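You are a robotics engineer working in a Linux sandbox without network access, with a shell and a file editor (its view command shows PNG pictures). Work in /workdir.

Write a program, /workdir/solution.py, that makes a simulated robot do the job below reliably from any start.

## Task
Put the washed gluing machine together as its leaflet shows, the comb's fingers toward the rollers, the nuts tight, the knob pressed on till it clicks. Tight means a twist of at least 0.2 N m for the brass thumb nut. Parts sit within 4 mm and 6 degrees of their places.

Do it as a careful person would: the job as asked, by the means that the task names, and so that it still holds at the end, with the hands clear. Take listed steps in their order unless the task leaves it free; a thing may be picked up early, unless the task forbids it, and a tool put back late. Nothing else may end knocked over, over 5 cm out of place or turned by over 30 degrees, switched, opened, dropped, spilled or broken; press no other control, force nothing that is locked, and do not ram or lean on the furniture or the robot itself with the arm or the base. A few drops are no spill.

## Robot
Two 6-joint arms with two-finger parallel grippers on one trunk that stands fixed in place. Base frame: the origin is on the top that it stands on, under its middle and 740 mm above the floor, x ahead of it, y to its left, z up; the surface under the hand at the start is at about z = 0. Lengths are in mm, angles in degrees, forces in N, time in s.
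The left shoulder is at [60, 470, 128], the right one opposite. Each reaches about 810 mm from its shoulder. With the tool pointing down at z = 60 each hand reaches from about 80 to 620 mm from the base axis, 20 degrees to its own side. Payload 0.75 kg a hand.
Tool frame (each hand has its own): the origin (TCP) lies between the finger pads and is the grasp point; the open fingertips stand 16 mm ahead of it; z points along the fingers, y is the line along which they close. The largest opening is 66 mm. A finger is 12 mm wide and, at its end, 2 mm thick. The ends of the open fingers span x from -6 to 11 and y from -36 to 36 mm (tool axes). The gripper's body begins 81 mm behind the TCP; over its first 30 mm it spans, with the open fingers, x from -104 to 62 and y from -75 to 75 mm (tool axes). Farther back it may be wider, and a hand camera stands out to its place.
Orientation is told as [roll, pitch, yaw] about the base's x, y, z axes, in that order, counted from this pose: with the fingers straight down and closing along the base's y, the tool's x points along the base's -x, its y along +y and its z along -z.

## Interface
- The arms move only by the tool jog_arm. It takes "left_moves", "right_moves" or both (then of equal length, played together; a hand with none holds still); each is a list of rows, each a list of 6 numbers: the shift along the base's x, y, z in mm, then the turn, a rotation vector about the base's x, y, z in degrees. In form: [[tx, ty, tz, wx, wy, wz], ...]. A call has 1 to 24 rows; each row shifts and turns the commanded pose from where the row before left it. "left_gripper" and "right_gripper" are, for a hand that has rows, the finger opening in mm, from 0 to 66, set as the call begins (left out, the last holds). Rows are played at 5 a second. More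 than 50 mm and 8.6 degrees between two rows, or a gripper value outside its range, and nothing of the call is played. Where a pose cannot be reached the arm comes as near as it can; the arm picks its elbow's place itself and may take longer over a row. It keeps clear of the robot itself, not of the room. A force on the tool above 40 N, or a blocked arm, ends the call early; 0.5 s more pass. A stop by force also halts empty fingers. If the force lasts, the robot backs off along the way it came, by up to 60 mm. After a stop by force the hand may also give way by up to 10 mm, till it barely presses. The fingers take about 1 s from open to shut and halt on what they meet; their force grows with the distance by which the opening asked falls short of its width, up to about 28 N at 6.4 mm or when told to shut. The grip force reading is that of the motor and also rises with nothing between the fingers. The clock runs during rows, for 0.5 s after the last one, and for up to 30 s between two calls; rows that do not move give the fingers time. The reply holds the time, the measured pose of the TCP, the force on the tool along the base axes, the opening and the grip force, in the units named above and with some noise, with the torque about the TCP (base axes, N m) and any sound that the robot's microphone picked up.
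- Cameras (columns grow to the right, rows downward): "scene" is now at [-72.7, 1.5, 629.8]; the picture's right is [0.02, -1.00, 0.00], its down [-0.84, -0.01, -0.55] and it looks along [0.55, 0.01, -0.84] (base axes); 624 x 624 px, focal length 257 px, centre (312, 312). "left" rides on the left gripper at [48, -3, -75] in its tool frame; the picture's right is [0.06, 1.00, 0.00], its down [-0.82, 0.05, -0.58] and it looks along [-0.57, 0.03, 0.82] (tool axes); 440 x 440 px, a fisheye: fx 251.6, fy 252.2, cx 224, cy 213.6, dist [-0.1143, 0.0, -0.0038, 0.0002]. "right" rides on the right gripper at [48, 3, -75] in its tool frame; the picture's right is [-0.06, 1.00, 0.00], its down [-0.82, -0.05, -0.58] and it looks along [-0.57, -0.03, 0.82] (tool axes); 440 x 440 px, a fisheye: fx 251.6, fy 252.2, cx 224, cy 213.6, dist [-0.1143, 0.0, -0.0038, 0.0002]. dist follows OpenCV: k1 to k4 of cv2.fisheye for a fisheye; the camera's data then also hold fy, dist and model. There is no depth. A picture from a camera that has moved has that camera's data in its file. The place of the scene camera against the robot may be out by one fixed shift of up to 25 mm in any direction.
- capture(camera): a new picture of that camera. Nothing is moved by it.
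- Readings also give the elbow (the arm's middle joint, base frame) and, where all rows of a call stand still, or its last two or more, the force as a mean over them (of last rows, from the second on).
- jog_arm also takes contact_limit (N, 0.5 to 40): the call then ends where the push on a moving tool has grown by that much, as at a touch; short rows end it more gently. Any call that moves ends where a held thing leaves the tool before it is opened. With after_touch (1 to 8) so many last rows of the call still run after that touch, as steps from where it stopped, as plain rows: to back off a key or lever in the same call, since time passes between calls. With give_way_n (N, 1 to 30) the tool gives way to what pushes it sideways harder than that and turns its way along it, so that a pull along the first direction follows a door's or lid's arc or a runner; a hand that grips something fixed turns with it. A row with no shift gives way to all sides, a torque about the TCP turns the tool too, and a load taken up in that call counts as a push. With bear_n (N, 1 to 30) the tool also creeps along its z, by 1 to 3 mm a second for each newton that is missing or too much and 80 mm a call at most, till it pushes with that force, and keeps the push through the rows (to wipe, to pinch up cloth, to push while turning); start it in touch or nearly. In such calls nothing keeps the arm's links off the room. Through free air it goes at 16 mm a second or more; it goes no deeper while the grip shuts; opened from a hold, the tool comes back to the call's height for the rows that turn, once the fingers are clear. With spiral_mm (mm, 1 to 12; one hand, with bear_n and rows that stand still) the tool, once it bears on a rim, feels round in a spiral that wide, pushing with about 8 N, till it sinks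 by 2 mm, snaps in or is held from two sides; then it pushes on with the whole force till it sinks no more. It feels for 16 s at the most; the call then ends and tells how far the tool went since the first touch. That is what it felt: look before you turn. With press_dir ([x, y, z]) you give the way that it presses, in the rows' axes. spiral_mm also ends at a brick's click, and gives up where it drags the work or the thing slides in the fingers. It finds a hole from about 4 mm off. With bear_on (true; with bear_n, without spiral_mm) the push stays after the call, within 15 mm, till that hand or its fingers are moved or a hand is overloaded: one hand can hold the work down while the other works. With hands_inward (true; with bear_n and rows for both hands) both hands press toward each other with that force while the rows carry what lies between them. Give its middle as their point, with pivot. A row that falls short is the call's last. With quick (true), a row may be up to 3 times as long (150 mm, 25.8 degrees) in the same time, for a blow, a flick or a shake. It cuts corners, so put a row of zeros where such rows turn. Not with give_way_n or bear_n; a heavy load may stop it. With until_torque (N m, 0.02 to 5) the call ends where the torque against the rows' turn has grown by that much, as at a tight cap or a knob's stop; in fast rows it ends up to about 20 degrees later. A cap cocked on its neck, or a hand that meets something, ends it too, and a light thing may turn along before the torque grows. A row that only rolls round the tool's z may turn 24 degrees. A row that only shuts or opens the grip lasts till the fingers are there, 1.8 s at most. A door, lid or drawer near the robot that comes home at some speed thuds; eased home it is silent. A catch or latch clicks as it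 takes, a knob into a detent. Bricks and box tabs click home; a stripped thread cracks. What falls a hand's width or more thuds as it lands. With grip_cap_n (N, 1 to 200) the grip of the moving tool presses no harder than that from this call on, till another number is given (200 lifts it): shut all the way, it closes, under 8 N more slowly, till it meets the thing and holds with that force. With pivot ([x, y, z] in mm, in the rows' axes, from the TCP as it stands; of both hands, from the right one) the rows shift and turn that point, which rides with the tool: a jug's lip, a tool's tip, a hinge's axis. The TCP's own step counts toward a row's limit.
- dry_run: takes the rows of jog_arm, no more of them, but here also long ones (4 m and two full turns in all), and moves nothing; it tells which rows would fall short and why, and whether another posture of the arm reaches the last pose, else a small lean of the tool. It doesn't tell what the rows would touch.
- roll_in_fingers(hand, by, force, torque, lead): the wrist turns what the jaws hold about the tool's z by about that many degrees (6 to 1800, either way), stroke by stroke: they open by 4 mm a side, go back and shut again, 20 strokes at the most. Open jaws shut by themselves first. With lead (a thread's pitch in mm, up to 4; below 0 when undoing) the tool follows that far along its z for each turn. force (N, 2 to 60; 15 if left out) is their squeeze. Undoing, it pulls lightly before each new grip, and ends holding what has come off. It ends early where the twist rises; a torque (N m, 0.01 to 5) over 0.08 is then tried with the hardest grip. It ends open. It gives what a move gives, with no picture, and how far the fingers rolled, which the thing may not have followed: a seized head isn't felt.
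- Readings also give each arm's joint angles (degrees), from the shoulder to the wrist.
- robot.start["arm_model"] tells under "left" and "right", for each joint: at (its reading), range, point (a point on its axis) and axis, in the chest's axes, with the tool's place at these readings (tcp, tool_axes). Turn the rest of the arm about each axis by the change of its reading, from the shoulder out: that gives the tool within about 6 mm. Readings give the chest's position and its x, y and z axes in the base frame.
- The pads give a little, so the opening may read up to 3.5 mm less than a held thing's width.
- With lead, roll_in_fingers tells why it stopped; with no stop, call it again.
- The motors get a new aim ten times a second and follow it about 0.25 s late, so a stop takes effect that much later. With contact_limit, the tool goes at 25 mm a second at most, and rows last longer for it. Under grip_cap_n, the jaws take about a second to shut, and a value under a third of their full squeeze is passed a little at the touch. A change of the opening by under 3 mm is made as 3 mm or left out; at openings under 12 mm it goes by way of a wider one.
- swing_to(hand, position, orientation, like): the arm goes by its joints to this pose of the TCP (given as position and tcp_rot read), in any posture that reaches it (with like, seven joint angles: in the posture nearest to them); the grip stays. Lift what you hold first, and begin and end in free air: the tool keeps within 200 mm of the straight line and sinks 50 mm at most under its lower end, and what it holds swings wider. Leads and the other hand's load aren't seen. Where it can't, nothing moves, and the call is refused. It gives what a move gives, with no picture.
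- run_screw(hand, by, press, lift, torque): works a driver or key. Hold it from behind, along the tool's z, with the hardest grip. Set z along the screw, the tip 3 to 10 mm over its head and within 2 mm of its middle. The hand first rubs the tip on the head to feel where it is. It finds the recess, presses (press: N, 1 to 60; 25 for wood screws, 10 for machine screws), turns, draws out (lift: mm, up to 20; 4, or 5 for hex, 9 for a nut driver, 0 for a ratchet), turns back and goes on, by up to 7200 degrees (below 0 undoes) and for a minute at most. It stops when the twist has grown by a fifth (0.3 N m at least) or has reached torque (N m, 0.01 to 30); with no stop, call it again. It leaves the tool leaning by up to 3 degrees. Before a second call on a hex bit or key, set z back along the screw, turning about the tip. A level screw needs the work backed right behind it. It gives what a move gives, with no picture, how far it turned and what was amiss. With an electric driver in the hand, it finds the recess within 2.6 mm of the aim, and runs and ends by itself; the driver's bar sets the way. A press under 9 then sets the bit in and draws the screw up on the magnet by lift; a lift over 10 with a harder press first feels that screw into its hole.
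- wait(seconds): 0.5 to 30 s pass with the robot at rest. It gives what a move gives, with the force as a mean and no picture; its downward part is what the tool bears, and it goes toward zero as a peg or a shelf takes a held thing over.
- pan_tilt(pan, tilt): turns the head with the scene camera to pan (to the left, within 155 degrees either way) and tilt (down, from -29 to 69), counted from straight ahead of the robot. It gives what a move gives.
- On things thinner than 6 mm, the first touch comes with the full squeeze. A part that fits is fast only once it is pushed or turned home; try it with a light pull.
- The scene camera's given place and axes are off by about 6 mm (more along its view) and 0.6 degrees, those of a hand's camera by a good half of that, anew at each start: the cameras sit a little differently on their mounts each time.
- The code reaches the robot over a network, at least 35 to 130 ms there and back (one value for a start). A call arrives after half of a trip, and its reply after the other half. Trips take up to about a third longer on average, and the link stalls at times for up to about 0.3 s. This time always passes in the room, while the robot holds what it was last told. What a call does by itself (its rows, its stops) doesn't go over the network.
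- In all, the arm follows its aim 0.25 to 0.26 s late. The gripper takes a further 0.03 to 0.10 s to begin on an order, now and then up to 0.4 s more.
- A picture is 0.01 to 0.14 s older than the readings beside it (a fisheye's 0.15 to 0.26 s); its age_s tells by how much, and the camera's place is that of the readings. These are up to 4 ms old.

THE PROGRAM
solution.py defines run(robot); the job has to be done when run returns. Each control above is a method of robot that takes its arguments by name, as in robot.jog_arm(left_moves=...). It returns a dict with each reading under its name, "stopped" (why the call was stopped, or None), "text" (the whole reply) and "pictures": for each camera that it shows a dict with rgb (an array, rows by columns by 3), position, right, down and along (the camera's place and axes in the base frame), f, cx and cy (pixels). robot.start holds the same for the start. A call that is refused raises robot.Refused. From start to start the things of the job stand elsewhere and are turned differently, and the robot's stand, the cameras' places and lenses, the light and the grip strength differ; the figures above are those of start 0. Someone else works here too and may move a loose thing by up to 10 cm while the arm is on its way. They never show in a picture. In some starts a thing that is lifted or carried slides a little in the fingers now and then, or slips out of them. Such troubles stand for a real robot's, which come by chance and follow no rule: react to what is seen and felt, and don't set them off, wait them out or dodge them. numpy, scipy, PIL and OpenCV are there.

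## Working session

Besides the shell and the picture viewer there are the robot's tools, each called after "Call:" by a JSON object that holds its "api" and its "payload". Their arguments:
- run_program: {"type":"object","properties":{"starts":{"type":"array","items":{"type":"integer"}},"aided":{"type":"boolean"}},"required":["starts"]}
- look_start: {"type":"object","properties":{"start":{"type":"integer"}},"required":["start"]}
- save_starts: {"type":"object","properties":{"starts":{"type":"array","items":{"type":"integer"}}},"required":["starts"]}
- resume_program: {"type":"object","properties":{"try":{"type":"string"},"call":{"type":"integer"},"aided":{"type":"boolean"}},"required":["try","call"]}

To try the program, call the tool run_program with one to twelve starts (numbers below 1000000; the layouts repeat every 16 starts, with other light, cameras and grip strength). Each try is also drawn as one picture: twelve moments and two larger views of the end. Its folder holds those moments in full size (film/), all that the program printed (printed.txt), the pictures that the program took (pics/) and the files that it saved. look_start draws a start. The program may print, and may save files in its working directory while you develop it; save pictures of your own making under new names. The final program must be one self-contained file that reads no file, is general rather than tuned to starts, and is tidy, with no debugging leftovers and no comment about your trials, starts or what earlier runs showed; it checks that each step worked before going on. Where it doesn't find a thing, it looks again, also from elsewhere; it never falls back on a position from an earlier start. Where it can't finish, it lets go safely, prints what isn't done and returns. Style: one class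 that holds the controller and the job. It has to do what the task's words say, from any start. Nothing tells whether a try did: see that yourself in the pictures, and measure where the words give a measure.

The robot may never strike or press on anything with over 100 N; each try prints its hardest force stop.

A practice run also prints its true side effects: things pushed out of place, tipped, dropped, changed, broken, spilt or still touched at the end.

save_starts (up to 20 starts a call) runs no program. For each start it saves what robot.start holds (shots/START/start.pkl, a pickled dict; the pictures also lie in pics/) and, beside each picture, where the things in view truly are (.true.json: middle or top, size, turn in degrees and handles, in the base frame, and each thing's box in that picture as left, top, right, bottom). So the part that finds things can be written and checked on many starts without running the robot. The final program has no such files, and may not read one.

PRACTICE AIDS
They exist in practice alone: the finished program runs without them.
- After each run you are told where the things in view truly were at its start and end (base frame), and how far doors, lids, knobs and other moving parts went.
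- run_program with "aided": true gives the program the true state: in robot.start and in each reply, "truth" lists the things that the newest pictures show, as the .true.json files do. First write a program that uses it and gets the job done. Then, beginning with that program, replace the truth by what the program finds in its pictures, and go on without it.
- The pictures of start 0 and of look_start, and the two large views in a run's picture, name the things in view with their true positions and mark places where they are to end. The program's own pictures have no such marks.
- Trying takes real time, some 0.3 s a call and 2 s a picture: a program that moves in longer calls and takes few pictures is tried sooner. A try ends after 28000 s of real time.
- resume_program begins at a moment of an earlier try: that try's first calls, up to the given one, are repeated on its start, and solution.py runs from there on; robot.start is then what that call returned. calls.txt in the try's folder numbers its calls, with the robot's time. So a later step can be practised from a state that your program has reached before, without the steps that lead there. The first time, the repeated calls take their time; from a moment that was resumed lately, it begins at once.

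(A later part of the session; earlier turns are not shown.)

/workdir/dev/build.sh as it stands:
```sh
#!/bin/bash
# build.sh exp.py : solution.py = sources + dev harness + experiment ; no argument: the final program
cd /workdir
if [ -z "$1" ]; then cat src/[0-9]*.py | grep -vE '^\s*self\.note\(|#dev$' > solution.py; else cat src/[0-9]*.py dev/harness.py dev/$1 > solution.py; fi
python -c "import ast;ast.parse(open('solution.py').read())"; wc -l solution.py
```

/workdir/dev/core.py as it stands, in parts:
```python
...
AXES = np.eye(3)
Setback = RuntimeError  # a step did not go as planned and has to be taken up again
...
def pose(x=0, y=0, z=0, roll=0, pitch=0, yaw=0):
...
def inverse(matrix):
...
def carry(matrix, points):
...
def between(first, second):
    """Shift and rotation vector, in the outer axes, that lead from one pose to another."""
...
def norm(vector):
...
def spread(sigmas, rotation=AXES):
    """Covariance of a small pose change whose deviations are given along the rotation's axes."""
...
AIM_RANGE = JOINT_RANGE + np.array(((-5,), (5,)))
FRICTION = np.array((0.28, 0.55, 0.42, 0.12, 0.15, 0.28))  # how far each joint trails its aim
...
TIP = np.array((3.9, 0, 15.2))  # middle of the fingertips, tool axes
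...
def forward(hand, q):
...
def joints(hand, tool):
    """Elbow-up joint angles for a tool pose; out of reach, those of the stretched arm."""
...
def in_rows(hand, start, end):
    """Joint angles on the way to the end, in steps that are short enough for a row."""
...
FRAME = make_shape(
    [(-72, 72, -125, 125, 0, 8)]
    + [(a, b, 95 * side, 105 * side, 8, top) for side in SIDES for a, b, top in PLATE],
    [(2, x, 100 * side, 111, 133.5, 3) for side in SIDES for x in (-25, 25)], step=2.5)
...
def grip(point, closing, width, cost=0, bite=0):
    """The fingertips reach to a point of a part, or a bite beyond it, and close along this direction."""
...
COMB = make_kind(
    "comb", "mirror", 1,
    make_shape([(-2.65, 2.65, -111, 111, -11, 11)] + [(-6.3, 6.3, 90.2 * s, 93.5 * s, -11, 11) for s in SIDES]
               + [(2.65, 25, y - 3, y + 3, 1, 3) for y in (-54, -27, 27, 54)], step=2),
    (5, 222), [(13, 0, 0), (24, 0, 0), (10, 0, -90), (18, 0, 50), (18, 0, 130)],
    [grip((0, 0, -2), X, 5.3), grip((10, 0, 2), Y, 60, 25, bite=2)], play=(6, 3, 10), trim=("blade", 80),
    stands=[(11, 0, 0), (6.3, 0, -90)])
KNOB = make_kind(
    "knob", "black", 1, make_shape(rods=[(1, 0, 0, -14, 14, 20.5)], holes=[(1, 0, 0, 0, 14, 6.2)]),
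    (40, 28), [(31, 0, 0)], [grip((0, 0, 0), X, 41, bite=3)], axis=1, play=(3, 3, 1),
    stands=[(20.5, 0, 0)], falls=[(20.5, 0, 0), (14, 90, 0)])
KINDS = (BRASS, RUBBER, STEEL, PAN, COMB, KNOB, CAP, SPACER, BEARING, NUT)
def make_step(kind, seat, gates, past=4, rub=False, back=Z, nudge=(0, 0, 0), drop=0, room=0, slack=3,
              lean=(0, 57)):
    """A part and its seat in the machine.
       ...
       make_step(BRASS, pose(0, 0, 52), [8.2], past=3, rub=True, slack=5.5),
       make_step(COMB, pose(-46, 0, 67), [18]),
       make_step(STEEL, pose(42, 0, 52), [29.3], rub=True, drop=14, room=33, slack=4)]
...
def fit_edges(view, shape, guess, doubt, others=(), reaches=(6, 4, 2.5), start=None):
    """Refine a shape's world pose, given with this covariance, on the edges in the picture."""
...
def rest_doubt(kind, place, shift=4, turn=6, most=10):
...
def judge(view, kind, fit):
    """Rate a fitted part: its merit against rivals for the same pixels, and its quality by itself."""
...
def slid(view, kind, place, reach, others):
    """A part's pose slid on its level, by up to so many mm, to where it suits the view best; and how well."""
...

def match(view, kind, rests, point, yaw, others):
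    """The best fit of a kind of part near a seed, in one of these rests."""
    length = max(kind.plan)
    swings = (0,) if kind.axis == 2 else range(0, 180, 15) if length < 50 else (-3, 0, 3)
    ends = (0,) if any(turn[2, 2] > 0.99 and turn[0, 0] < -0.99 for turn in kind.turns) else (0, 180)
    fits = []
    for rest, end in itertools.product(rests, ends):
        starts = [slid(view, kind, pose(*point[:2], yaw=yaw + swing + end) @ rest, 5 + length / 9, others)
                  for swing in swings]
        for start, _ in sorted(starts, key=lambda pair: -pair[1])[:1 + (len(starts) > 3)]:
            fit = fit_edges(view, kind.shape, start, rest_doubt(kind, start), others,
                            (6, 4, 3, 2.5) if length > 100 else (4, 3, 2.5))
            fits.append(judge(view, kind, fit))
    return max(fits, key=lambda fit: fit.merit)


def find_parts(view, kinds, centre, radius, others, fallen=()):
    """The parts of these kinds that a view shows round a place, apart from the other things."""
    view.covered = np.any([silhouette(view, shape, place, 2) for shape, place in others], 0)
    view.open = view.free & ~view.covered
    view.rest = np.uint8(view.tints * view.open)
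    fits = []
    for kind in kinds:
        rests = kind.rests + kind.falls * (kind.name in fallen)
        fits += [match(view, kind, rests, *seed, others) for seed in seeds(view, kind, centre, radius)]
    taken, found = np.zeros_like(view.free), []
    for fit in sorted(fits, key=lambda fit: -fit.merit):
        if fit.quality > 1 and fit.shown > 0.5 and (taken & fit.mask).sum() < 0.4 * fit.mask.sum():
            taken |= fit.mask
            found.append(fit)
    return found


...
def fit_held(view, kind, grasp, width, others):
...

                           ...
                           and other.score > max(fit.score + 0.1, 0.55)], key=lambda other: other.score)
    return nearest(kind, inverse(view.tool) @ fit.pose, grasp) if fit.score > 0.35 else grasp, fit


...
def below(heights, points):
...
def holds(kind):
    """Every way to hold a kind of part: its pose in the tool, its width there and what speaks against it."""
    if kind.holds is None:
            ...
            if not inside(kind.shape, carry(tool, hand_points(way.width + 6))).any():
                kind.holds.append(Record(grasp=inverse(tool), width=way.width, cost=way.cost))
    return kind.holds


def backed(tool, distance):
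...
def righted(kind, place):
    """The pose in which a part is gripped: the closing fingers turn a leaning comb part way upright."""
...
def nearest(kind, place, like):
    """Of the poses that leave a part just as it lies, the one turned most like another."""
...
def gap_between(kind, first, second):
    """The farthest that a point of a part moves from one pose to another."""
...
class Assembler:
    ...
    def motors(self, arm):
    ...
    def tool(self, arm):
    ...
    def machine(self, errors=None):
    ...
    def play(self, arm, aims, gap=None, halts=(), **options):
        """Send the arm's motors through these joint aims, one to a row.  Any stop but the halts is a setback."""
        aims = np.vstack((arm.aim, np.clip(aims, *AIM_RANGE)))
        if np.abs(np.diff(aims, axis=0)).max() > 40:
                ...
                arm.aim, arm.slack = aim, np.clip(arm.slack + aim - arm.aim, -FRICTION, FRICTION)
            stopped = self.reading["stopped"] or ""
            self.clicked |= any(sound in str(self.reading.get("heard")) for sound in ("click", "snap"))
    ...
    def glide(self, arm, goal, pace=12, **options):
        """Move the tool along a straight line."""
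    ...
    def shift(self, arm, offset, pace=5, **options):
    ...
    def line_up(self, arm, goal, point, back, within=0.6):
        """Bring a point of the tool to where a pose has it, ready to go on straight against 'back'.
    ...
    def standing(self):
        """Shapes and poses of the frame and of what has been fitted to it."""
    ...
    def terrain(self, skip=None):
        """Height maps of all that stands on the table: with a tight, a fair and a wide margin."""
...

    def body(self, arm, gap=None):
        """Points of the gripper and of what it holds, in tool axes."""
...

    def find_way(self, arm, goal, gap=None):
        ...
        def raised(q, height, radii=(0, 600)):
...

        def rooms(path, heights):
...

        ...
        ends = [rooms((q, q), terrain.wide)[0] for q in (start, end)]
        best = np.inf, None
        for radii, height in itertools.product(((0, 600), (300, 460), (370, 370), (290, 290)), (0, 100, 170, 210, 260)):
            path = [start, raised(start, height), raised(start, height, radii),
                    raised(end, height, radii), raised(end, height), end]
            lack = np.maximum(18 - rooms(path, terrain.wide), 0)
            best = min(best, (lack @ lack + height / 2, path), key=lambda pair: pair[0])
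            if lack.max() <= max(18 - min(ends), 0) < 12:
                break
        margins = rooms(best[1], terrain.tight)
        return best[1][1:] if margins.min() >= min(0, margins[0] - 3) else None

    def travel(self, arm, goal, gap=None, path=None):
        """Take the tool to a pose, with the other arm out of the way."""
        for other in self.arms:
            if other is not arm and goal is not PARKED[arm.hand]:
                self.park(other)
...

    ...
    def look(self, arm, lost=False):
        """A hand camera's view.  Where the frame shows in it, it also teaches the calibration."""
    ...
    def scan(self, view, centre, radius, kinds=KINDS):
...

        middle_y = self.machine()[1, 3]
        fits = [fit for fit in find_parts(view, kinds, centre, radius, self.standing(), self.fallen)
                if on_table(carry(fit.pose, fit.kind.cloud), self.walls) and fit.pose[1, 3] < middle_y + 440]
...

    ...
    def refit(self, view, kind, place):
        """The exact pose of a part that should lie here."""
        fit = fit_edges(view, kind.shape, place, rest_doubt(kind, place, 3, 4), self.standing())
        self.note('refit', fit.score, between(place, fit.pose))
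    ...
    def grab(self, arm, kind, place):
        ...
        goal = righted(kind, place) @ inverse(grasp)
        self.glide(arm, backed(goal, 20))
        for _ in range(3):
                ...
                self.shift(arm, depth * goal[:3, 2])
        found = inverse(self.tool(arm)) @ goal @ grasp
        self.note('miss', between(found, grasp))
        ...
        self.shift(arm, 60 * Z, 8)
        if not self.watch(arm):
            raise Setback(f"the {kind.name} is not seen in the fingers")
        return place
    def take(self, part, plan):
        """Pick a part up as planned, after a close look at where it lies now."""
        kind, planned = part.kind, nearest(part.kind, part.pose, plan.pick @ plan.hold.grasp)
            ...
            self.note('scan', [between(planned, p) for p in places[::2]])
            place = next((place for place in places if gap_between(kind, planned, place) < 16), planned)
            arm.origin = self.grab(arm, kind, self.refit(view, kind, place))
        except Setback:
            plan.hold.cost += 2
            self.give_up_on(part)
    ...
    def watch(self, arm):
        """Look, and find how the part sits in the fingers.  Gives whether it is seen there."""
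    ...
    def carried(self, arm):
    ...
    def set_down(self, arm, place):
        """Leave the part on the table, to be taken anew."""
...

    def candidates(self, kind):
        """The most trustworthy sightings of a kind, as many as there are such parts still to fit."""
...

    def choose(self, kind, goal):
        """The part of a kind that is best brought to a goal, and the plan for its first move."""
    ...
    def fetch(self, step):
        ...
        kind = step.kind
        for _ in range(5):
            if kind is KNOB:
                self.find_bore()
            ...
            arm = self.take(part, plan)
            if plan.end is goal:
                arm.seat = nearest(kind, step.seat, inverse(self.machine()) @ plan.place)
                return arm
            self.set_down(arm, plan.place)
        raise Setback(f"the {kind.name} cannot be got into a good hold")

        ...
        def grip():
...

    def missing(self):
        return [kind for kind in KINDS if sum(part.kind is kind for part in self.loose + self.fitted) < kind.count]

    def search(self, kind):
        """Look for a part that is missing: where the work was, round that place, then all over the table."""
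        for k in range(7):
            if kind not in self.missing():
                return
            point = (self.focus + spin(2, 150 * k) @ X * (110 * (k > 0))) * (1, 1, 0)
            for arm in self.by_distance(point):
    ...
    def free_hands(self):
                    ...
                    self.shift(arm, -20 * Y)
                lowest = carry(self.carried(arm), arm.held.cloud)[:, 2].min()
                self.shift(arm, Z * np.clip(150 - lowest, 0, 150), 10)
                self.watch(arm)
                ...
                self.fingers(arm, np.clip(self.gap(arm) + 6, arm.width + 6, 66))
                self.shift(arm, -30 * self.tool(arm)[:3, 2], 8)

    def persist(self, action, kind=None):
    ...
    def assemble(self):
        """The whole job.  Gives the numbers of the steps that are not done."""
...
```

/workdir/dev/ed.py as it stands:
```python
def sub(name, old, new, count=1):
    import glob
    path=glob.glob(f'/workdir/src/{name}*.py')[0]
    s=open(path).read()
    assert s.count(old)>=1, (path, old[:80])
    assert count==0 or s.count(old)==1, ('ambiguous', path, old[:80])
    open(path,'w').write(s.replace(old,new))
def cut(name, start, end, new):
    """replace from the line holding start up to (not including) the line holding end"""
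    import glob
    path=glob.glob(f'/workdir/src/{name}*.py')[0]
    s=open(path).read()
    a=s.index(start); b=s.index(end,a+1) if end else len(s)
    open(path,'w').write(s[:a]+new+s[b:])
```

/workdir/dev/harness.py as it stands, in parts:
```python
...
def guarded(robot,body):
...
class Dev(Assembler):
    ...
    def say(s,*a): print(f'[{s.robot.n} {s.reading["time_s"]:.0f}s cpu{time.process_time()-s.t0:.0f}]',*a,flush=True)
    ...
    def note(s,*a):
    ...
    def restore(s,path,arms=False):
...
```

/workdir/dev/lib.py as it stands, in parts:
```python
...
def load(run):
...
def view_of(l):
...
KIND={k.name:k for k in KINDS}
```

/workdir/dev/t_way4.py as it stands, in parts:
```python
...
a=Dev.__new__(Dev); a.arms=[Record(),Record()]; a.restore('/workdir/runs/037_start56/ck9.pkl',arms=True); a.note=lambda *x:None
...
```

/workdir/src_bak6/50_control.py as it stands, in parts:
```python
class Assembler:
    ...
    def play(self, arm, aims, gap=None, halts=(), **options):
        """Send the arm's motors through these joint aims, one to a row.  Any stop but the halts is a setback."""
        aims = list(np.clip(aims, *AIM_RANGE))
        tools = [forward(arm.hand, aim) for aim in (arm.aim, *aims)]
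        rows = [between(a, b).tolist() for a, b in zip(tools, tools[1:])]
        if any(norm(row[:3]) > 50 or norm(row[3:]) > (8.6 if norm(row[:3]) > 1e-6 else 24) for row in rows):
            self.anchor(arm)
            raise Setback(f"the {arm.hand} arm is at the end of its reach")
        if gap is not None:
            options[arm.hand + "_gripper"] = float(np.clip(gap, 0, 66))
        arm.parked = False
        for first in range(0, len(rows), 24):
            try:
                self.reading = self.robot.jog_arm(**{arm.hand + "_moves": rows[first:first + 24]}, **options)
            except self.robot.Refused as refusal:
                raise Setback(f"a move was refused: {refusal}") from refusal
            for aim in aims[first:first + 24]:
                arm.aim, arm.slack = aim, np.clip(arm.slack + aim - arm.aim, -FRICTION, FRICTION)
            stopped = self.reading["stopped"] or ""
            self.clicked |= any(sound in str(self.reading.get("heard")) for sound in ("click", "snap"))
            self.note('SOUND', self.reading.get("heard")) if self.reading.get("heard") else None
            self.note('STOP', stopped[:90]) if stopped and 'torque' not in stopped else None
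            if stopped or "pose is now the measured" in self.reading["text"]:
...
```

View /tmp/a.png

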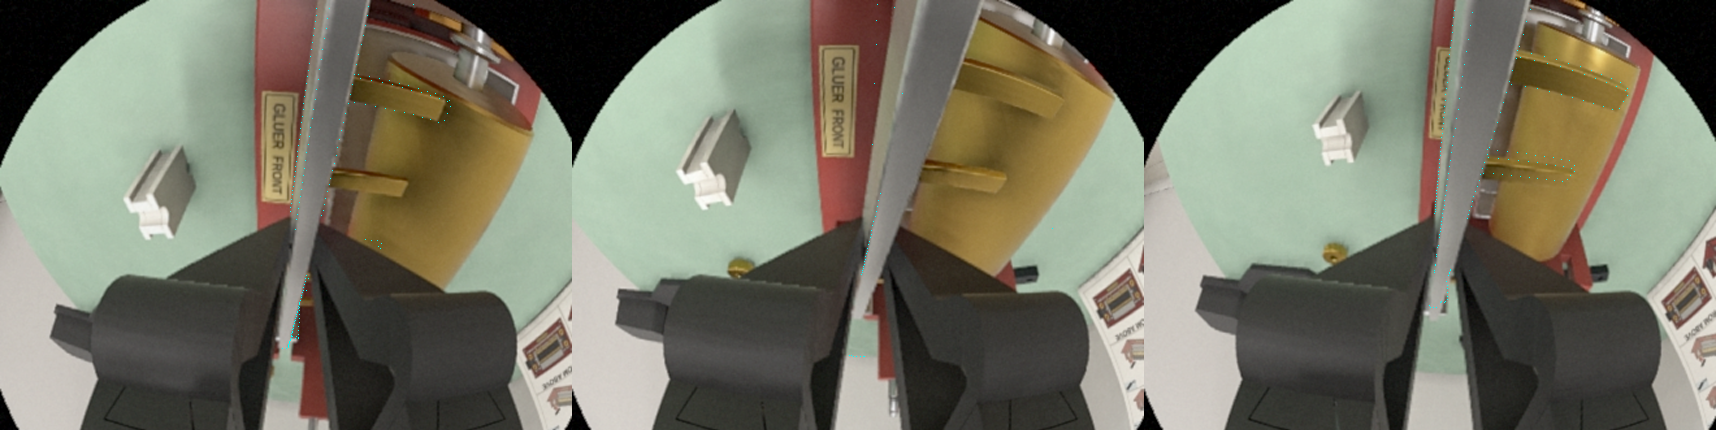

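```bash
cd /workdir/dev; cat > t_x.py <<'E'
from lib import *
run=sys.argv[1]; D=load(run); L=D['log']
for i in eval(sys.argv[2]):
    l=L[i]; g=l.get('grasp'); q=joints(l['hand'],l['tool'])
    print(i,l['hand'],'motors',l['motors'].round(1),'true-motors',(q-l['motors']).round(1),'tool',l['tool'][:3,3].round(1),'fit',np.round(l['fit'],2),'mach',l['machine'][:2,3].round(1))
    if g is not None: print('    part',between(l['machine']@pose(-46,0,67),l['tool']@g))
E
python t_x.py 037_start58 "range(59,65)"; python t_x.py 037_start58 "(72,73,80)"
```

```text
59 left motors [-24.90  19.70 111.70 -36.00  30.60  64.30] true-motors [-0.80 -0.30  0.10  3.10  1.20  0.40] tool [392.60 245.90  40.90] fit [0 0] mach [ 297.60 -147.30]
60 left motors [-26.00  16.90 106.90 -28.70  37.30  55.30] true-motors [-0.80 -0.30  0.10  3.10  1.20  0.40] tool [397.40 239.40  75.00] fit [ 0.70 28.11] mach [ 297.60 -147.30]
    part [146.55 386.79  -6.18   1.10  -2.84  25.04]
61 left motors [-68.70  67.10  15.00 -13.90  83.50  17.10] true-motors [-0.80 -0.00 -0.20  3.10  1.40  0.20] tool [ 243.00 -127.80   98.70] fit [  0.76 296.29] mach [ 297.50 -147.20]
    part [-9.29 22.16 18.96 10.71  3.77  0.89]
62 left motors [-67.80  61.60  28.70 -15.20  70.10  22.50] true-motors [-0.80 -0.10 -0.10  3.00  1.30  0.30] tool [ 253.30 -133.00   87.30] fit [  0.81 157.45] mach [ 297.50 -147.00]
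    part [ 0.88 16.05  7.59  7.90  4.72 -1.27]
63 left motors [-69.10  55.80  41.20 -13.90  53.60  24.00] true-motors [-0.80 -0.30  0.20  3.00  1.20  0.40] tool [ 252.10 -146.40   92.10] fit [  0.81 129.98] mach [ 297.50 -147.00]
    part [ 0.70  6.90 16.07 10.10  0.07 -0.98]
64 left motors [-70.20  63.40  15.60 -11.40  79.20  17.10] true-motors [-0.80 -0.30  0.20  3.10  1.00  0.30] tool [ 240.10 -142.90  139.00] fit [  0.86 178.54] mach [ 297.50 -147.00]
    part [-12.10  18.47  65.03  17.70   3.25   1.36]
72 left motors [-69.00  65.90  15.80 -12.80  84.70  17.40] true-motors [-0.80 -0.20  0.20  2.90  1.00  0.30] tool [ 241.50 -122.40  104.50] fit [  0.75 363.44] mach [ 297.50 -147.20]
    part [-11.73  27.82  26.03  -3.30   6.21   1.34]
73 left motors [-69.20  65.70  16.70 -12.50  95.60  15.20] true-motors [-0.80 -0.10  0.30  2.90  0.80  0.40] tool [226.70 -85.50  95.50] fit [  0.70 475.15] mach [ 297.70 -147.30]
    part [-27.12  65.69  13.58   2.22   6.78   2.70]
80 left motors [-69.40  66.70  13.40 -12.00  87.00  17.10] true-motors [-0.80 -0.30  0.60  2.90  0.80  0.40] tool [ 238.70 -120.90  107.50] fit [  0.77 280.20] mach [ 297.70 -147.30]
    part [-14.44  28.41  30.00  -1.63   5.84   1.03]
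```

```bash
cd /workdir/dev; grep -rh "now the measured" --include=*.txt ../runs | cut -c1-600 | sort | uniq | head -5; ls e_*.py; cat e_res*.py 2>/dev/null | head -30; grep DONE ../runs/037_start58/notes.txt
```

```text
STOP stopped in row 10 (right hand): the arm was blocked (upper arm on something outside); the commanded pose is now the measured one
STOP stopped in row 10 (right hand): the force on the tool passed its limit at 64 N (the readings are from after the stop); the commanded pose is now the measured one
STOP stopped in row 3 (right hand): the arm was blocked (upper arm on something outside); the commanded pose is now the measured one
STOP stopped in row 4 (right hand): the force on the tool passed its limit at 51 N (the readings are from after the stop); the commanded pose is now the measured one
Setback: the left arm was halted: stopped in row 4 (left hand): the force on the tool passed its limit at 44 N (the readings are from after the stop); the commanded pose is now the measured one.
e_end.py
e_id.py
e_ins.py
e_job.py
e_k4.py
e_knob.py
e_knob2.py
e_knob3.py
e_nut.py
e_nut2.py
e_nut3.py
e_survey.py
e_truth.py
[85 226s L34] DONE 1 call 85 wall 338
[112 276s L42] DONE 2 call 112 wall 384
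[137 323s L49] DONE 3 call 137 wall 422
[160 368s L56] DONE 4 call 160 wall 456
```

```bash
cd /workdir/dev; python - <<'E'
import pickle,glob,numpy as np
f=sorted(glob.glob('/workdir/shots/*/start.pkl'))[0]
s=pickle.load(open(f,'rb'))
m=s['arm_model']['left']
print({k:(v if k!='joints' else '') for k,v in m.items()} if isinstance(m,dict) else type(m))
for j in (m['joints'] if isinstance(m,dict) and 'joints' in m else []): print(j)
Q=[]
for p in glob.glob('/workdir/runs/03[4-7]*/log.pkl'):
    try: D=pickle.load(open(p,'rb'))
    except Exception as e: continue
    Q+=[l['motors'] for l in D['log']]
Q=np.array(Q); print(len(Q),Q.min(0).round(),Q.max(0).round()); print(np.sort(Q[:,1])[-20:].round(1))
E
```

```text
{'at': [0.18, -3.46, 0.0, 87.55, -0.11, 97.11, 0.01], 'range': [[-175.0, 175.0], [-104.0, 70.0], [0.0, 0.0], [2.0, 178.0], [-175.0, 175.0], [-105.0, 126.0], [-175.0, 175.0]], 'point': [[60.0, 470.0, -48.0], [60.0, 470.0, 0.0], [60.0, 470.0, 0.0], [101.3, 469.9, 303.1], [300.3, 469.2, 323.7], [399.7, 468.9, 334.0], [397.5, 469.1, 229.3]], 'axis': [[0.0, 0.0, -1.0], [0.0032, 1.0, 0.0], [0.0, 0.0, 0.0], [0.0032, 1.0, 0.0], [-0.9947, 0.0032, -0.103], [0.003, 1.0, 0.0019], [0.021, -0.0019, 0.9998]], 'slides': [False, False, False, False, False, False, False], 'tcp': [395.6, 469.3, 134.3], 'tool_axes': [[-0.9998, 0.0019, 0.0202], [0.0019, 1.0, 0.0019], [-0.0202, 0.0019, -0.9998]]}
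2492 [-112.  -27.    4.  -67.    9. -169.] [119.  74. 143.  97. 122. 167.]
[63.4 63.6 63.9 64.7 65.  65.4 65.5 65.7 65.9 66.3 66.5 66.7 67.1 68.4
 68.6 68.9 69.8 70.7 73.  74.2]
```

```bash
cd /workdir/dev; cat > ed1.py <<'E'
from ed import *
# tracking
sub('35', '''def match(view, kind, rests, point, yaw, others):''', '''def track(view, kind, place, others):
    """The fit of a part that was last seen in this pose."""
    start, _ = slid(view, kind, place, 6, others)
    return judge(view, kind, fit_edges(view, kind.shape, start, rest_doubt(kind, start, 3, 4, 3), others))


def match(view, kind, rests, point, yaw, others):''')
sub('35', '''def find_parts(view, kinds, centre, radius, others, fallen=()):
    """The parts of these kinds that a view shows round a place, apart from the other things."""''',
'''def find_parts(view, kinds, centre, radius, others, fallen=(), known=()):
    """The parts that a view shows round a place, apart from the other things: known ones, and any of these kinds."""''')
sub('35', '''    fits = []
    for kind in kinds:
        rests''', '''    fits = [track(view, part.kind, part.pose, others) for part in known]
    for kind in kinds:
        rests''')
sub('50', '''        fits = [fit for fit in find_parts(view, kinds, centre, radius, self.standing(), self.fallen)''',
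'''        known = [part for part in self.loose if norm(part.pose[:2, 3] - centre[:2]) < min(radius, 70)]
        fits = [fit for fit in find_parts(view, kinds, centre, radius, self.standing(), self.fallen, known)''')
sub('60', 'rest_doubt(kind, place, 3, 4), self.standing())', 'rest_doubt(kind, place, 3, 4, 3), self.standing())')
sub('20', '(18, 0, 50), (18, 0, 130)]', '(15, 0, 44), (18, 0, 130)]')
sub('20', '''[grip((0, 0, -2), X, 5.3), grip((10, 0, 2), Y, 60, 25, bite=2)], play''', '''[grip((0, 0, -2), X, 5.3), grip((10, 0, 2), Y, 60, 25, bite=2), grip((0, 0, 0), Z, 22, 8, bite=1.5)],
    play''')
sub('20', 'make_step(COMB, pose(-46, 0, 67), [18]),', 'make_step(COMB, pose(-46, 0, 67), [18], rub=True),')
# stand-off
sub('45', '''                kind.holds.append(Record(grasp=inverse(tool), width=way.width, cost=way.cost))
''', '''                points = carry(inverse(tool), kind.shape.points) - TIP
                depths = -points[(np.abs(points[:, 0]) < 8) & (np.abs(points[:, 1]) > way.width / 2 - 2), 2]
                kind.holds.append(Record(grasp=inverse(tool), width=way.width, cost=way.cost,
                                         clear=depths.max(initial=11) + 5))
''')
sub('45', '''its pose in the tool, its width there and what speaks against it."""''', '''its pose in the tool, its width there, what speaks against it,
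    and how far the hand has to draw back for its fingertips to be clear."""''')
cut('60', '        self.glide(arm, backed(goal, 20))', "        found = inverse(self.tool(arm)) @ goal @ grasp", '''        self.glide(arm, backed(goal, arm.hold.clear + 4))
        for within in (1.4, 1.4, 2, 3):
            self.line_up(arm, backed(goal, arm.hold.clear), TIP, -goal[:3, 2], 0.9)
            place = self.refit(self.look(arm), kind, place)
            goal = righted(kind, place) @ inverse(grasp)
            if norm(np.cross(carry(goal, TIP) - carry(self.tool(arm), TIP), goal[:3, 2])) < within:
                break
        else:
            raise Setback(f"the fingers do not line up with the {kind.name}")
        for least in (0, 1.5):
            depth = between(self.tool(arm), goal)[:3] @ goal[:3, 2]
            if depth > least:
                self.shift(arm, depth * goal[:3, 2], contact_limit=25)
''')
sub('60', '''        """Pick a part up as planned, after a close look at where it lies now."""''', '''        """Pick a part up as planned and give the arm; None if a close look shows that it lies otherwise."""''')
sub('60', '''            place = next((place for place in places if gap_between(kind, planned, place) < 16), planned)
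''', '''            place = next((place for place in places if gap_between(kind, planned, place) < 16), planned)
            if place is planned and not any(other is part for other in self.loose):
                return None
''')
sub('60', '''        for _ in range(5):
            if kind is KNOB:''', '''        for _ in range(7):
            if kind is KNOB:''')
sub('60', '''            if plan.end is goal:
                arm.seat = nearest(kind, step.seat, inverse(self.machine()) @ plan.place)
                return arm
            self.set_down(arm, plan.place)
''', '''            if arm and plan.end is goal:
                arm.seat = nearest(kind, step.seat, inverse(self.machine()) @ plan.place)
                return arm
            if arm:
                self.set_down(arm, plan.place)
''')
# search
cut('60', '    def candidates(self, kind):', '    def choose(self', '''    def trust(self, part):
        return part.quality - 0.3 * sum(norm(part.pose[:3, 3] - point) < 20 for point in self.failures)

    def candidates(self, kind):
        """The most trustworthy sightings of a kind, as many as there are such parts still to fit."""
        left = kind.count - sum(step.kind is kind for step in self.fitted)
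        return sorted((part for part in self.loose if part.kind is kind), key=self.trust, reverse=True)[:left]

''')
cut('60', '    def missing(self):', '    def search(self', '''    def missing(self):
        sure = [part for part in self.loose if self.trust(part) > 0.9] + self.fitted
        return [kind for kind in KINDS if sum(part.kind is kind for part in sure) < kind.count]

''')
sub('60', '''            if kind not in self.missing():
                return
            point''', '''            if kind not in self.missing():
                return
            point''')
# blind lifts
cut('60', '''                lowest = carry(self.carried(arm), arm.held.cloud)[:, 2].min()
                self.shift(arm, Z * np.clip(150''', '                self.watch(arm)\n                home', '''                depth = -self.clearance(carry(self.carried(arm), arm.held.cloud))
                self.shift(arm, Z * np.clip(depth + 20, 0, 150), 10)
''')
sub('60', '''                self.shift(arm, -30 * self.tool(arm)[:3, 2], 8)
''', '''                depth = -self.clearance(carry(self.tool(arm), self.body(arm)))
                self.shift(arm, -np.clip(depth + 55, 0, 30) * self.tool(arm)[:3, 2], 8)
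''')
sub('50', '''    def body(self, arm, gap=None):''', '''    def clearance(self, points):
        """How far these points are above what stands near them."""
        return (points[:, 2] - below(self.terrain().wide, points)).min()

    def body(self, arm, gap=None):''')
cut('50', '        best = np.inf, None\n        for radii, height', '    def travel(', '''        best = np.inf, None
        for share, radii, height in itertools.product(
                (1, 0.35), ((0, 600), (300, 460), (370, 370), (290, 290)), (0, 100, 170, 210, 260)):
            path = [start, raised(start, share * height), raised(start, height, radii),
                    raised(end, height, radii), raised(end, share * height), end]
            lack = np.maximum(18 - rooms(path, terrain.wide), 0)
            if (cost := lack @ lack + height / 2) < best[0]:
                margins = rooms(path, terrain.tight)
                if margins.min() >= min(0, margins[0] - 3):
                    best = cost, path[1:]
            if best[1] and lack.max() <= max(18 - min(ends), 0) < 12:
                break
        return best[1]

''')
# play: chunks from the present aim
cut('50', '        aims = np.vstack((arm.aim, np.clip(aims, *AIM_RANGE)))', '            stopped = self.reading["stopped"] or ""', '''        aims = list(np.clip(aims, *AIM_RANGE))
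        if np.abs(np.diff([arm.aim] + aims, axis=0)).max() > 40:
            raise Setback(f"the {arm.hand} arm is at the end of its reach")
        if gap is not None:
            options[arm.hand + "_gripper"] = float(np.clip(gap, 0, 66))
        arm.parked = False
        while aims:
            batch = [arm.aim]
            while aims and len(batch) + len(more := list(in_rows(arm.hand, batch[-1], aims[0]))) <= 25:
                batch, aims = batch + more, aims[1:]
            rows = [between(forward(arm.hand, a), forward(arm.hand, b)).tolist() for a, b in zip(batch, batch[1:])]
            try:
                self.reading = self.robot.jog_arm(**{arm.hand + "_moves": rows}, **options)
            except self.robot.Refused as refusal:
                raise Setback(f"a move was refused: {refusal}") from refusal
            for aim in batch[1:]:
                arm.aim, arm.slack = aim, np.clip(arm.slack + aim - arm.aim, -FRICTION, FRICTION)
            self.note('TEXT', arm.aim - self.motors(arm), [t for t in self.reading["text"].split('\\n') if 'row' in t or 'measured' in t]) if 'measured' in self.reading["text"] and not self.reading["stopped"] or np.abs(arm.aim - self.motors(arm)).max() > 6 and not self.reading["stopped"] else None
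''')
E
python ed1.py && python -c "
from lib import *
for k in KINDS: print(k.name,len(holds(k)),sorted({round(h.clear) for h in holds(k)}))"
cat > e_res.py <<'E'
def body(a):
    src,k=open('/workdir/dev/resume.txt').read().split()[:2]; last=int(open('/workdir/dev/resume.txt').read().split()[2])
    a.restore(f'/workdir/runs/{src}/ck{k}.pkl',arms=True); a.first=int(k); a.last_step=last
    for arm in a.arms: arm.parked=False
    undone=a.assemble()
    a.say('undone',undone,'wall',int(time.time()-a.w0))
def run(robot): guarded(robot,body)
E
cat e_k4.py e_end.py | head -30; python t_way4.py
```

```text
brass roller 50 [16]
rubber roller 52 [16]
steel roller 52 [16]
pan 30 [19, 20, 22, 24, 27, 32, 39, 50]
comb 145 [16, 17, 18, 19, 21, 22, 23, 26, 27, 30, 31, 39, 118]
knob 80 [16, 22, 23, 24]
cap bar 160 [16, 17, 19, 22, 25, 26, 31, 34, 40, 41, 42]
spacer 160 [16, 17, 18, 19, 20, 21, 22, 24, 25, 26, 30, 32, 35, 36, 37, 38, 39]
bearing 240 [16, 17, 18, 20, 21, 22, 23, 24]
nut 80 [16]
def body(a):
    a.restore('/workdir/runs/034_start19/ck17.pkl',arms=True); a.fitted=list(STEPS[:17])
    for k,step in list(enumerate(STEPS))[17:]:
        a.tag=step.kind.name; a.note('=====',k,step.kind.name)
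        a.fit(step); a.dump(f'ck{k+1}.pkl'); a.note('DONE',k+1,'call',a.robot.n)
    a.robot.capture(camera='scene'); a.say('done')
def run(robot): guarded(robot,body)
def body(a):
    S=os.getcwd().split('start')[-1]
    a.restore(f'/workdir/runs/022_start{S}/ck13.pkl',arms=True); a.fitted=list(STEPS[:13])
    for arm in a.arms: arm.width=18
    for k,step in list(enumerate(STEPS))[13:]:
        a.tag=step.kind.name; a.note('=====',k,step.kind.name)
        a.do(step); a.dump(f'ck{k+1}.pkl'); a.note('DONE',k+1,'call',a.robot.n)
    a.robot.capture(camera='scene'); a.say('done')
def run(robot): guarded(robot,body)
[330.00   0.00   8.00]
0 [ 60.00  -9.00 131.00  10.00  60.00 -99.00] [   7.00 -561.00  409.00] 33.0 1.0
30 [ 60.00 -13.00 127.00  10.00  67.00 -98.00] [  -1.00 -576.00  402.00] 17.0 -15.0
50 [ 60.00 -14.00 124.00  10.00  72.00 -97.00] [  -6.00 -583.00  398.00] 10.0 -22.0
70 [ 60.00 -16.00 121.00   9.00  76.00 -96.00] [  -9.00 -588.00  395.00] 5.0 -27.0
90 [ 60.00 -17.00 118.00   9.00  80.00 -95.00] [ -11.00 -592.00  393.00] 1.0 -31.0
goal [ 59.00  47.00  56.00   5.00  69.00 -33.00] [ 152.00 -319.00  370.00] 276.0 33.0
[(array([ 60.00,  -9.00, 131.00,  10.00,  60.00, -99.00]), array([   7.00, -561.00,  409.00]), np.float32(33.0), np.float32(1.0)), (array([ 60.00,  14.00,  86.00,   9.00,  82.00, -95.00]), array([  67.00, -458.00,  428.00]), np.float32(146.0), np.float64(85.0)), (array([ 59.00,  14.00,  86.00,   4.00,  73.00, -33.00]), array([  67.00, -458.00,  428.00]), np.float32(146.0), np.float64(99.0)), (array([ 59.00,  47.00,  56.00,   5.00,  69.00, -33.00]), array([ 152.00, -319.00,  370.00]), np.float32(276.0), np.float32(33.0)), (array([ 59.00,  47.00,  56.00,   5.00,  69.00, -33.00]), array([ 152.00, -319.00,  370.00]), np.float32(276.0), np.float32(33.0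))]
[(-560, np.float32(33.0)), (-580, np.float32(13.0)), (-600, np.float32(-8.0)), (-620, np.float32(-26.0)), (-640, np.float32(-45.0)), (-660, np.float32(-65.0)), (-680, np.float32(-84.0)), (-700, np.float32(-104.0))]
```

```bash
cd /workdir/dev; python - <<'E'
from ed import *
sub('45','clear=depths.max(initial=11) + 5))','clear=min(depths.max(initial=11) + 5, 34)))')
E
cat > t_held2.py <<'E'
from lib import *
import core
rng=np.random.default_rng(0)
def fit2(view, kind, grasp, width, others, pitches, margin):
    def refine(slip):
        guess = view.tool @ pose(*TIP) @ slip @ pose(*-TIP) @ grasp
        lever = np.eye(6)
        lever[:3, 3:] = np.radians(np.cross(AXES, carry(view.tool, TIP) - guess[:3, 3]))
        return fit_edges(view, kind.shape, guess, lever @ doubt @ lever.T, others)
    doubt = spread((2, 0.8, 2, 1 if width > 10 else 4, 4, 1), view.tool[:3, :3])
    fit = refine(np.eye(4))
    if fit.length > 30 and fit.score < 0.62:
        fits = [refine(pose(x, 0, z, pitch=pitch)) for x, z, pitch in itertools.product((-5, 0, 5), (-5, 0, 5), pitches)]
        fit = max([fit] + [other for other in fits if other.length > 0.7 * fit.length and other.score > max(fit.score + margin, 0.55)], key=lambda other: other.score)
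    return inverse(view.tool) @ fit.pose,fit
res={}
for run in sys.argv[1:]:
    D=load(run); L=D['log']
    for i,l in enumerate(L):
        if not l['held'] or 'grasp' not in l or l['held'][0]!='comb' or l['gap']>10: continue
        k=COMB; v=view_of(l); oth=[(FRAME,l['machine'])]+[(KIND[n].shape,l['machine']@T) for n,T in l['fitted']]
        g=l['grasp']; out=[]
        slips=[np.eye(4)]+[pose(rng.uniform(-4,4),0,rng.uniform(-4,4),pitch=rng.uniform(-9,9)) for t in range(2)]
        for name,P,m in (('old',(-24,-12,0,12,24),0.1),('new',(-12,-6,0,6,12),0.04)):
            for t,slip in enumerate(slips):
                g2,f2=fit2(v,k,pose(*TIP)@slip@pose(*-TIP)@g,5.3,oth,P,m)
                res.setdefault((name,t>0),[]).append(gap_between(k,g2,g)); out.append('%.1f/%.2f'%(gap_between(k,g2,g),f2.score))
        print(run[-2:],i,*out)
for n,r in res.items(): print(n,len(r),np.percentile(r,[50,75,90]).round(1))
E
time python t_held2.py 037_start48 037_start49 037_start50 037_start51 037_start52 037_start56
```

```text
48 115 0.1/0.62 12.1/0.52 0.3/0.62 0.1/0.62 0.1/0.62 0.2/0.62
48 116 0.2/0.57 0.1/0.57 0.4/0.58 0.2/0.57 0.1/0.57 0.4/0.58
48 117 0.4/0.57 19.8/0.51 0.8/0.56 0.4/0.57 3.2/0.56 0.8/0.56
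48 118 0.2/0.56 15.6/0.53 3.9/0.48 0.2/0.56 15.6/0.53 0.4/0.56
48 119 0.2/0.54 9.6/0.53 6.2/0.48 0.2/0.54 9.6/0.53 6.2/0.48
49 70 0.0/0.57 9.3/0.52 0.2/0.57 0.0/0.57 0.3/0.57 0.2/0.57
49 71 0.2/0.49 12.1/0.45 0.6/0.49 0.2/0.49 12.1/0.45 0.6/0.49
49 72 0.5/0.53 0.7/0.53 6.2/0.46 0.5/0.53 0.7/0.53 6.2/0.46
49 73 0.1/0.56 0.4/0.56 13.8/0.50 0.1/0.56 0.5/0.56 0.6/0.56
49 74 0.1/0.56 11.1/0.56 0.2/0.57 0.1/0.56 11.1/0.56 0.2/0.57
50 58 0.1/0.68 11.5/0.62 0.1/0.68 0.1/0.68 0.5/0.68 0.1/0.68
50 59 0.1/0.59 0.3/0.59 0.4/0.59 0.1/0.59 0.3/0.59 0.4/0.59
50 60 0.1/0.61 0.2/0.61 0.7/0.61 0.1/0.61 0.2/0.61 0.1/0.61
50 61 0.2/0.55 0.0/0.56 8.2/0.51 0.2/0.55 0.0/0.56 0.2/0.55
50 62 0.0/0.56 3.2/0.52 11.7/0.49 0.0/0.56 3.2/0.52 0.3/0.56
50 63 0.0/0.58 0.1/0.58 21.5/0.53 0.0/0.58 0.1/0.58 0.3/0.58
50 64 0.0/0.59 18.5/0.51 0.4/0.59 0.0/0.59 0.2/0.59 0.2/0.59
50 65 0.1/0.60 11.2/0.52 8.9/0.57 0.1/0.60 1.0/0.61 8.9/0.57
51 65 0.1/0.74 0.6/0.74 0.6/0.74 0.1/0.74 0.1/0.75 0.6/0.74
51 66 0.3/0.68 1.8/0.69 15.1/0.57 0.3/0.68 1.8/0.69 1.1/0.69
51 67 0.0/0.68 0.3/0.69 10.6/0.67 0.0/0.68 0.3/0.69 10.6/0.67
51 68 0.5/0.69 18.6/0.58 0.0/0.69 0.5/0.69 0.7/0.70 0.0/0.69
51 69 0.3/0.69 3.2/0.69 0.1/0.69 0.3/0.69 3.2/0.69 0.1/0.69
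52 61 0.0/0.69 0.4/0.70 0.4/0.69 0.0/0.69 0.6/0.70 0.4/0.69
52 62 0.0/0.56 11.3/0.48 6.8/0.49 0.0/0.56 2.1/0.58 0.6/0.56
52 63 0.1/0.58 17.5/0.47 1.6/0.57 0.1/0.58 0.4/0.58 1.6/0.57
52 64 0.1/0.57 7.3/0.50 0.3/0.57 0.1/0.57 0.3/0.57 0.3/0.57
52 65 0.2/0.56 6.7/0.53 5.2/0.55 0.2/0.56 6.7/0.53 0.4/0.56
56 69 0.1/0.53 0.2/0.53 11.2/0.49 0.1/0.53 0.2/0.53 11.2/0.49
56 70 0.3/0.53 14.5/0.44 16.2/0.45 0.3/0.53 10.7/0.56 10.6/0.56
56 71 0.1/0.58 19.2/0.63 17.6/0.53 0.1/0.58 19.2/0.63 14.6/0.62
56 72 0.0/0.59 0.3/0.58 0.3/0.58 0.0/0.59 0.3/0.58 0.3/0.58
56 73 0.1/0.58 16.6/0.55 1.0/0.59 0.1/0.58 16.6/0.55 1.0/0.59
('old', False) 33 [0.10 0.20 0.30]
('old', True) 66 [ 3.50 11.40 17.00]
('new', False) 33 [0.10 0.20 0.30]
('new', True) 66 [ 0.50  3.20 10.90]
real	1m59.837s
user	1m56.693s
sys	0m0.854s
```

```bash
cd /workdir/dev; python - <<'E'
from ed import *
cut('35','    if fit.length > 30 and fit.score < 0.62:','    return nearest(kind, inverse(view.tool)','''    swing, margin, enough = (6, 0.03, 0.72) if kind is COMB else (12, 0.1, 0.62)  # little but its blades tells
    if fit.length > 30 and fit.score < enough:
        fits = [refine(pose(x, 0, z, pitch=k * swing)) for x, z, k in itertools.product(
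            (-5, 0, 5), (-5, 0, 5), range(-2, 3))]
        fit = max([fit] + [other for other in fits if other.length > 0.7 * fit.length
                           and other.score > max(fit.score, 0.45) + margin], key=lambda other: other.score)
''')
E
echo "037_start58 4 5" > resume.txt; ./build.sh e_res.py
```

```text
2056 solution.py
```

Call:
{"api": "resume_program", "payload": {"try": "037_start58", "call": 160}}

```text
start 58: the program ran to its end; ended at 422 s after 31 calls; force stops 0; side effects: none; picture: runs/038_start58/film.png
truly, at the start (base frame, mm): 
truly, at the end (base frame, mm): 
[31 422s cpu7] undone [] wall 44
```

```bash
cd /workdir/dev; cut -c1-420 ../runs/038_start58/notes.txt
```

```text
[3 369s L-1] ===== 4 comb
[3 369s L-1] PLAN comb left 15.5 True [396.97 238.67  12.57] tool z [ 0.19 -0.40 -0.90] x [-0.39  0.81 -0.44]
[6 377s L0] scan [array([ 0.09, -1.40,  0.37, -1.33,  0.96, -0.37])]
[6 377s L0] refit 0.63 [ 0.11  0.02 -0.19  0.19 -0.60 -0.05]
[8 382s L0] line_up 1 [-0.10 -0.11 -1.05] [ 0.02 -0.38 -0.12]
[9 382s L1] refit 0.58 [-0.54 -1.23 -0.76 -1.35  2.28  0.30]
[10 384s L1] miss [-0.53  0.02  0.29  0.52  0.20  0.02]
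[11 385s L1] gap 5.2 32.6
[13 388s L2] hold 0.52 272 [ 0.10  0.63  0.06 -2.86 -0.82  1.33] frame 0.70 28
[16 395s L3] hold 0.58 269 [ 0.67 -0.06 -1.86  0.12  0.78  0.06] frame 0.87 167
[18 398s L4] hold 0.56 269 [-0.45  0.10  1.54 -0.27 -0.89  0.15] frame 0.83 200
[21 405s L4] line_up 3 [-0.79  0.12 -0.47] [-0.21  0.17 -0.20]
[23 406s L5] hold 0.58 260 [ 0.55 -0.11 -1.67  0.37  0.16 -0.04] frame 0.80 129
[23 406s L5] PECK False [0.00 0.00 0.00] [ 0.24  1.76  9.00  0.56  0.13 -0.16] short -7.9 [2.8, -5.0, 0.3]
[25 408s L6] hold 0.55 260 [-0.07 -0.13 -0.17  0.45 -0.19 -0.40] frame 0.83 124
[25 408s L6] LOW [ 0.28  0.48  0.36  0.09  0.70 -0.11] short 0.59 [3.8, -6.3, 6.0]
[30 416s L7] CHECK [-1.41 -1.07  1.00  0.23 -0.21  0.27] 1.45
[30 416s L7] DONE 5 call 30 wall 42
```

```bash
cd /workdir/dev; sed -i 's/(1, 0.35), ((0, 600)/(1,), ((0, 600)/' ../solution.py; python - <<'E'
s=open('/workdir/solution.py').read()
s=s.replace("        return best[1]\n","        self.note('WAY',*[q.round() for q in best[1] or []]); return best[1]\n")
open('/workdir/solution.py','w').write(s)
E
```

```text
(no output)
```

Call:
{"api": "resume_program", "payload": {"try": "037_start58", "call": 160}}

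```text
start 58: the program ran to its end; ended at 422 s after 31 calls; force stops 0; side effects: none; picture: runs/039_start58/film.png
truly, at the start (base frame, mm): 
truly, at the end (base frame, mm): 
[31 422s cpu7] undone [] wall 45
```

```bash
cd /workdir/dev; cut -c1-620 ../runs/039_start58/notes.txt | grep -E "WAY|TEXT|PECK|hold|DONE"; sed -n 160,179p ../runs/037_start58/calls.txt | tr '\n' ';'; sed -n 160,182p ../runs/039_start58/calls.txt | tr '\n' ';'
```

```text
[3 369s L-1] WAY [ 64.00  11.00  90.00 -13.00  73.00  66.00] [ 64.00  11.00  90.00 -13.00  73.00  66.00] [14.00 -1.00 83.00 -0.00 99.00 14.00] [14.00 -1.00 83.00 -0.00 99.00 14.00] [14.00 -1.00 83.00 -0.00 99.00 14.00]
[4 373s L-1] WAY [-5.00 -1.00 82.00 -1.00 99.00 -5.00] [-5.00 -1.00 82.00 -1.00 99.00 -5.00] [-24.00  14.00 112.00 -28.00  37.00  60.00] [-24.00  14.00 112.00 -28.00  37.00  60.00] [-24.00  14.00 112.00 -28.00  37.00  60.00]
[13 387s L2] hold 0.50 270 [ 0.62  0.62  0.80 -2.43 -0.70  0.99] frame 0.68 27
[13 387s L2] WAY [-26.00   8.00  95.00 -19.00  58.00  46.00] [-26.00   8.00  95.00 -19.00  58.00  46.00] [-69.00  58.00  19.00 -12.00  80.00  20.00] [-69.00  58.00  19.00 -12.00  80.00  20.00] [-69.00  65.00   8.00 -11.00  84.00  19.00]
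[16 395s L3] hold 0.53 273 [ 0.27  0.05 -0.48 -0.55  0.16  0.45] frame 0.83 200
[18 398s L4] hold 0.57 267 [-0.02  0.02  0.29 -0.07 -0.19  0.19] frame 0.82 194
[23 406s L5] hold 0.53 266 [-0.15 -0.02  0.29  0.23 -0.60 -0.08] frame 0.80 130
[23 406s L5] PECK False [0.00 0.00 0.00] [ 0.17  0.22 10.30 -1.47 -0.08 -0.12] short -4.85 [1.5, -1.3, 1.1]
[25 408s L6] hold 0.56 232 [ 5.36 -0.88 -2.71  4.31  0.16 -2.15] frame 0.84 124
[28 413s L6] WAY [-69.00  59.00  19.00 -12.00  79.00  20.00] [-69.00  59.00  19.00 -12.00  79.00  20.00] [-78.00  47.00  38.00  13.00  73.00 -51.00] [-78.00  47.00  38.00  13.00  73.00 -51.00] [-78.00  47.00  38.00  13.00  73.00 -51.00]
[30 417s L7] DONE 5 call 30 wall 43
[30 417s L7] WAY [-79.00  48.00  36.00  13.00  74.00 -51.00] [-79.00  48.00  36.00  13.00  74.00 -51.00] [-6.00 -1.00 82.00  0.00 99.00 -6.00] [-6.00 -1.00 82.00  0.00 99.00 -6.00] [-6.00 -1.00 82.00  0.00 99.00 -6.00]
160 367.7 s capture;161 371.5 s jog_arm;162 375.2 s jog_arm;163 375.3 s capture;164 378.5 s jog_arm;165 380.5 s jog_arm;166 380.6 s capture;167 382.7 s jog_arm;168 384.7 s jog_arm;169 384.8 s capture;170 386.3 s jog_arm;171 387.5 s jog_arm;172 389.7 s jog_arm;173 389.8 s capture;174 395.9 s jog_arm;175 397.5 s jog_arm;176 397.6 s capture;177 400.1 s jog_arm;178 400.2 s capture;179 402.5 s jog_arm;160 367.7 s capture;161 368.8 s wait;162 368.9 s capture;163 369.1 s capture;164 373.0 s jog_arm;165 376.8 s jog_arm;166 376.9 s capture;167 380.1 s jog_arm;168 382.1 s jog_arm;169 382.2 s capture;170 383.9 s jog_arm;171 385.1 s jog_arm;172 387.4 s jog_arm;173 387.5 s capture;174 393.8 s jog_arm;175 395.2 s jog_arm;176 395.4 s capture;177 398.1 s jog_arm;178 398.2 s capture;179 400.9 s jog_arm;180 402.9 s jog_arm;181 405.0 s jog_arm;182 406.4 s jog_arm;
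```

```bash
cd /workdir/dev; cut -c1-220 ../runs/039_start58/notes.txt | grep -E "LOW|CHECK"; python v.py 039_start58 "[5,6]" 2 2 "(0,300,100,400)"
```

```text
[25 408s L6] LOW [-0.21  5.68 -1.59 -1.67  4.67 -0.03] short 1.87 [1.7, -3.9, 6.3]
[30 417s L7] CHECK [-1.28 -0.36  0.74  0.24 -0.03  0.25] 1.2
```

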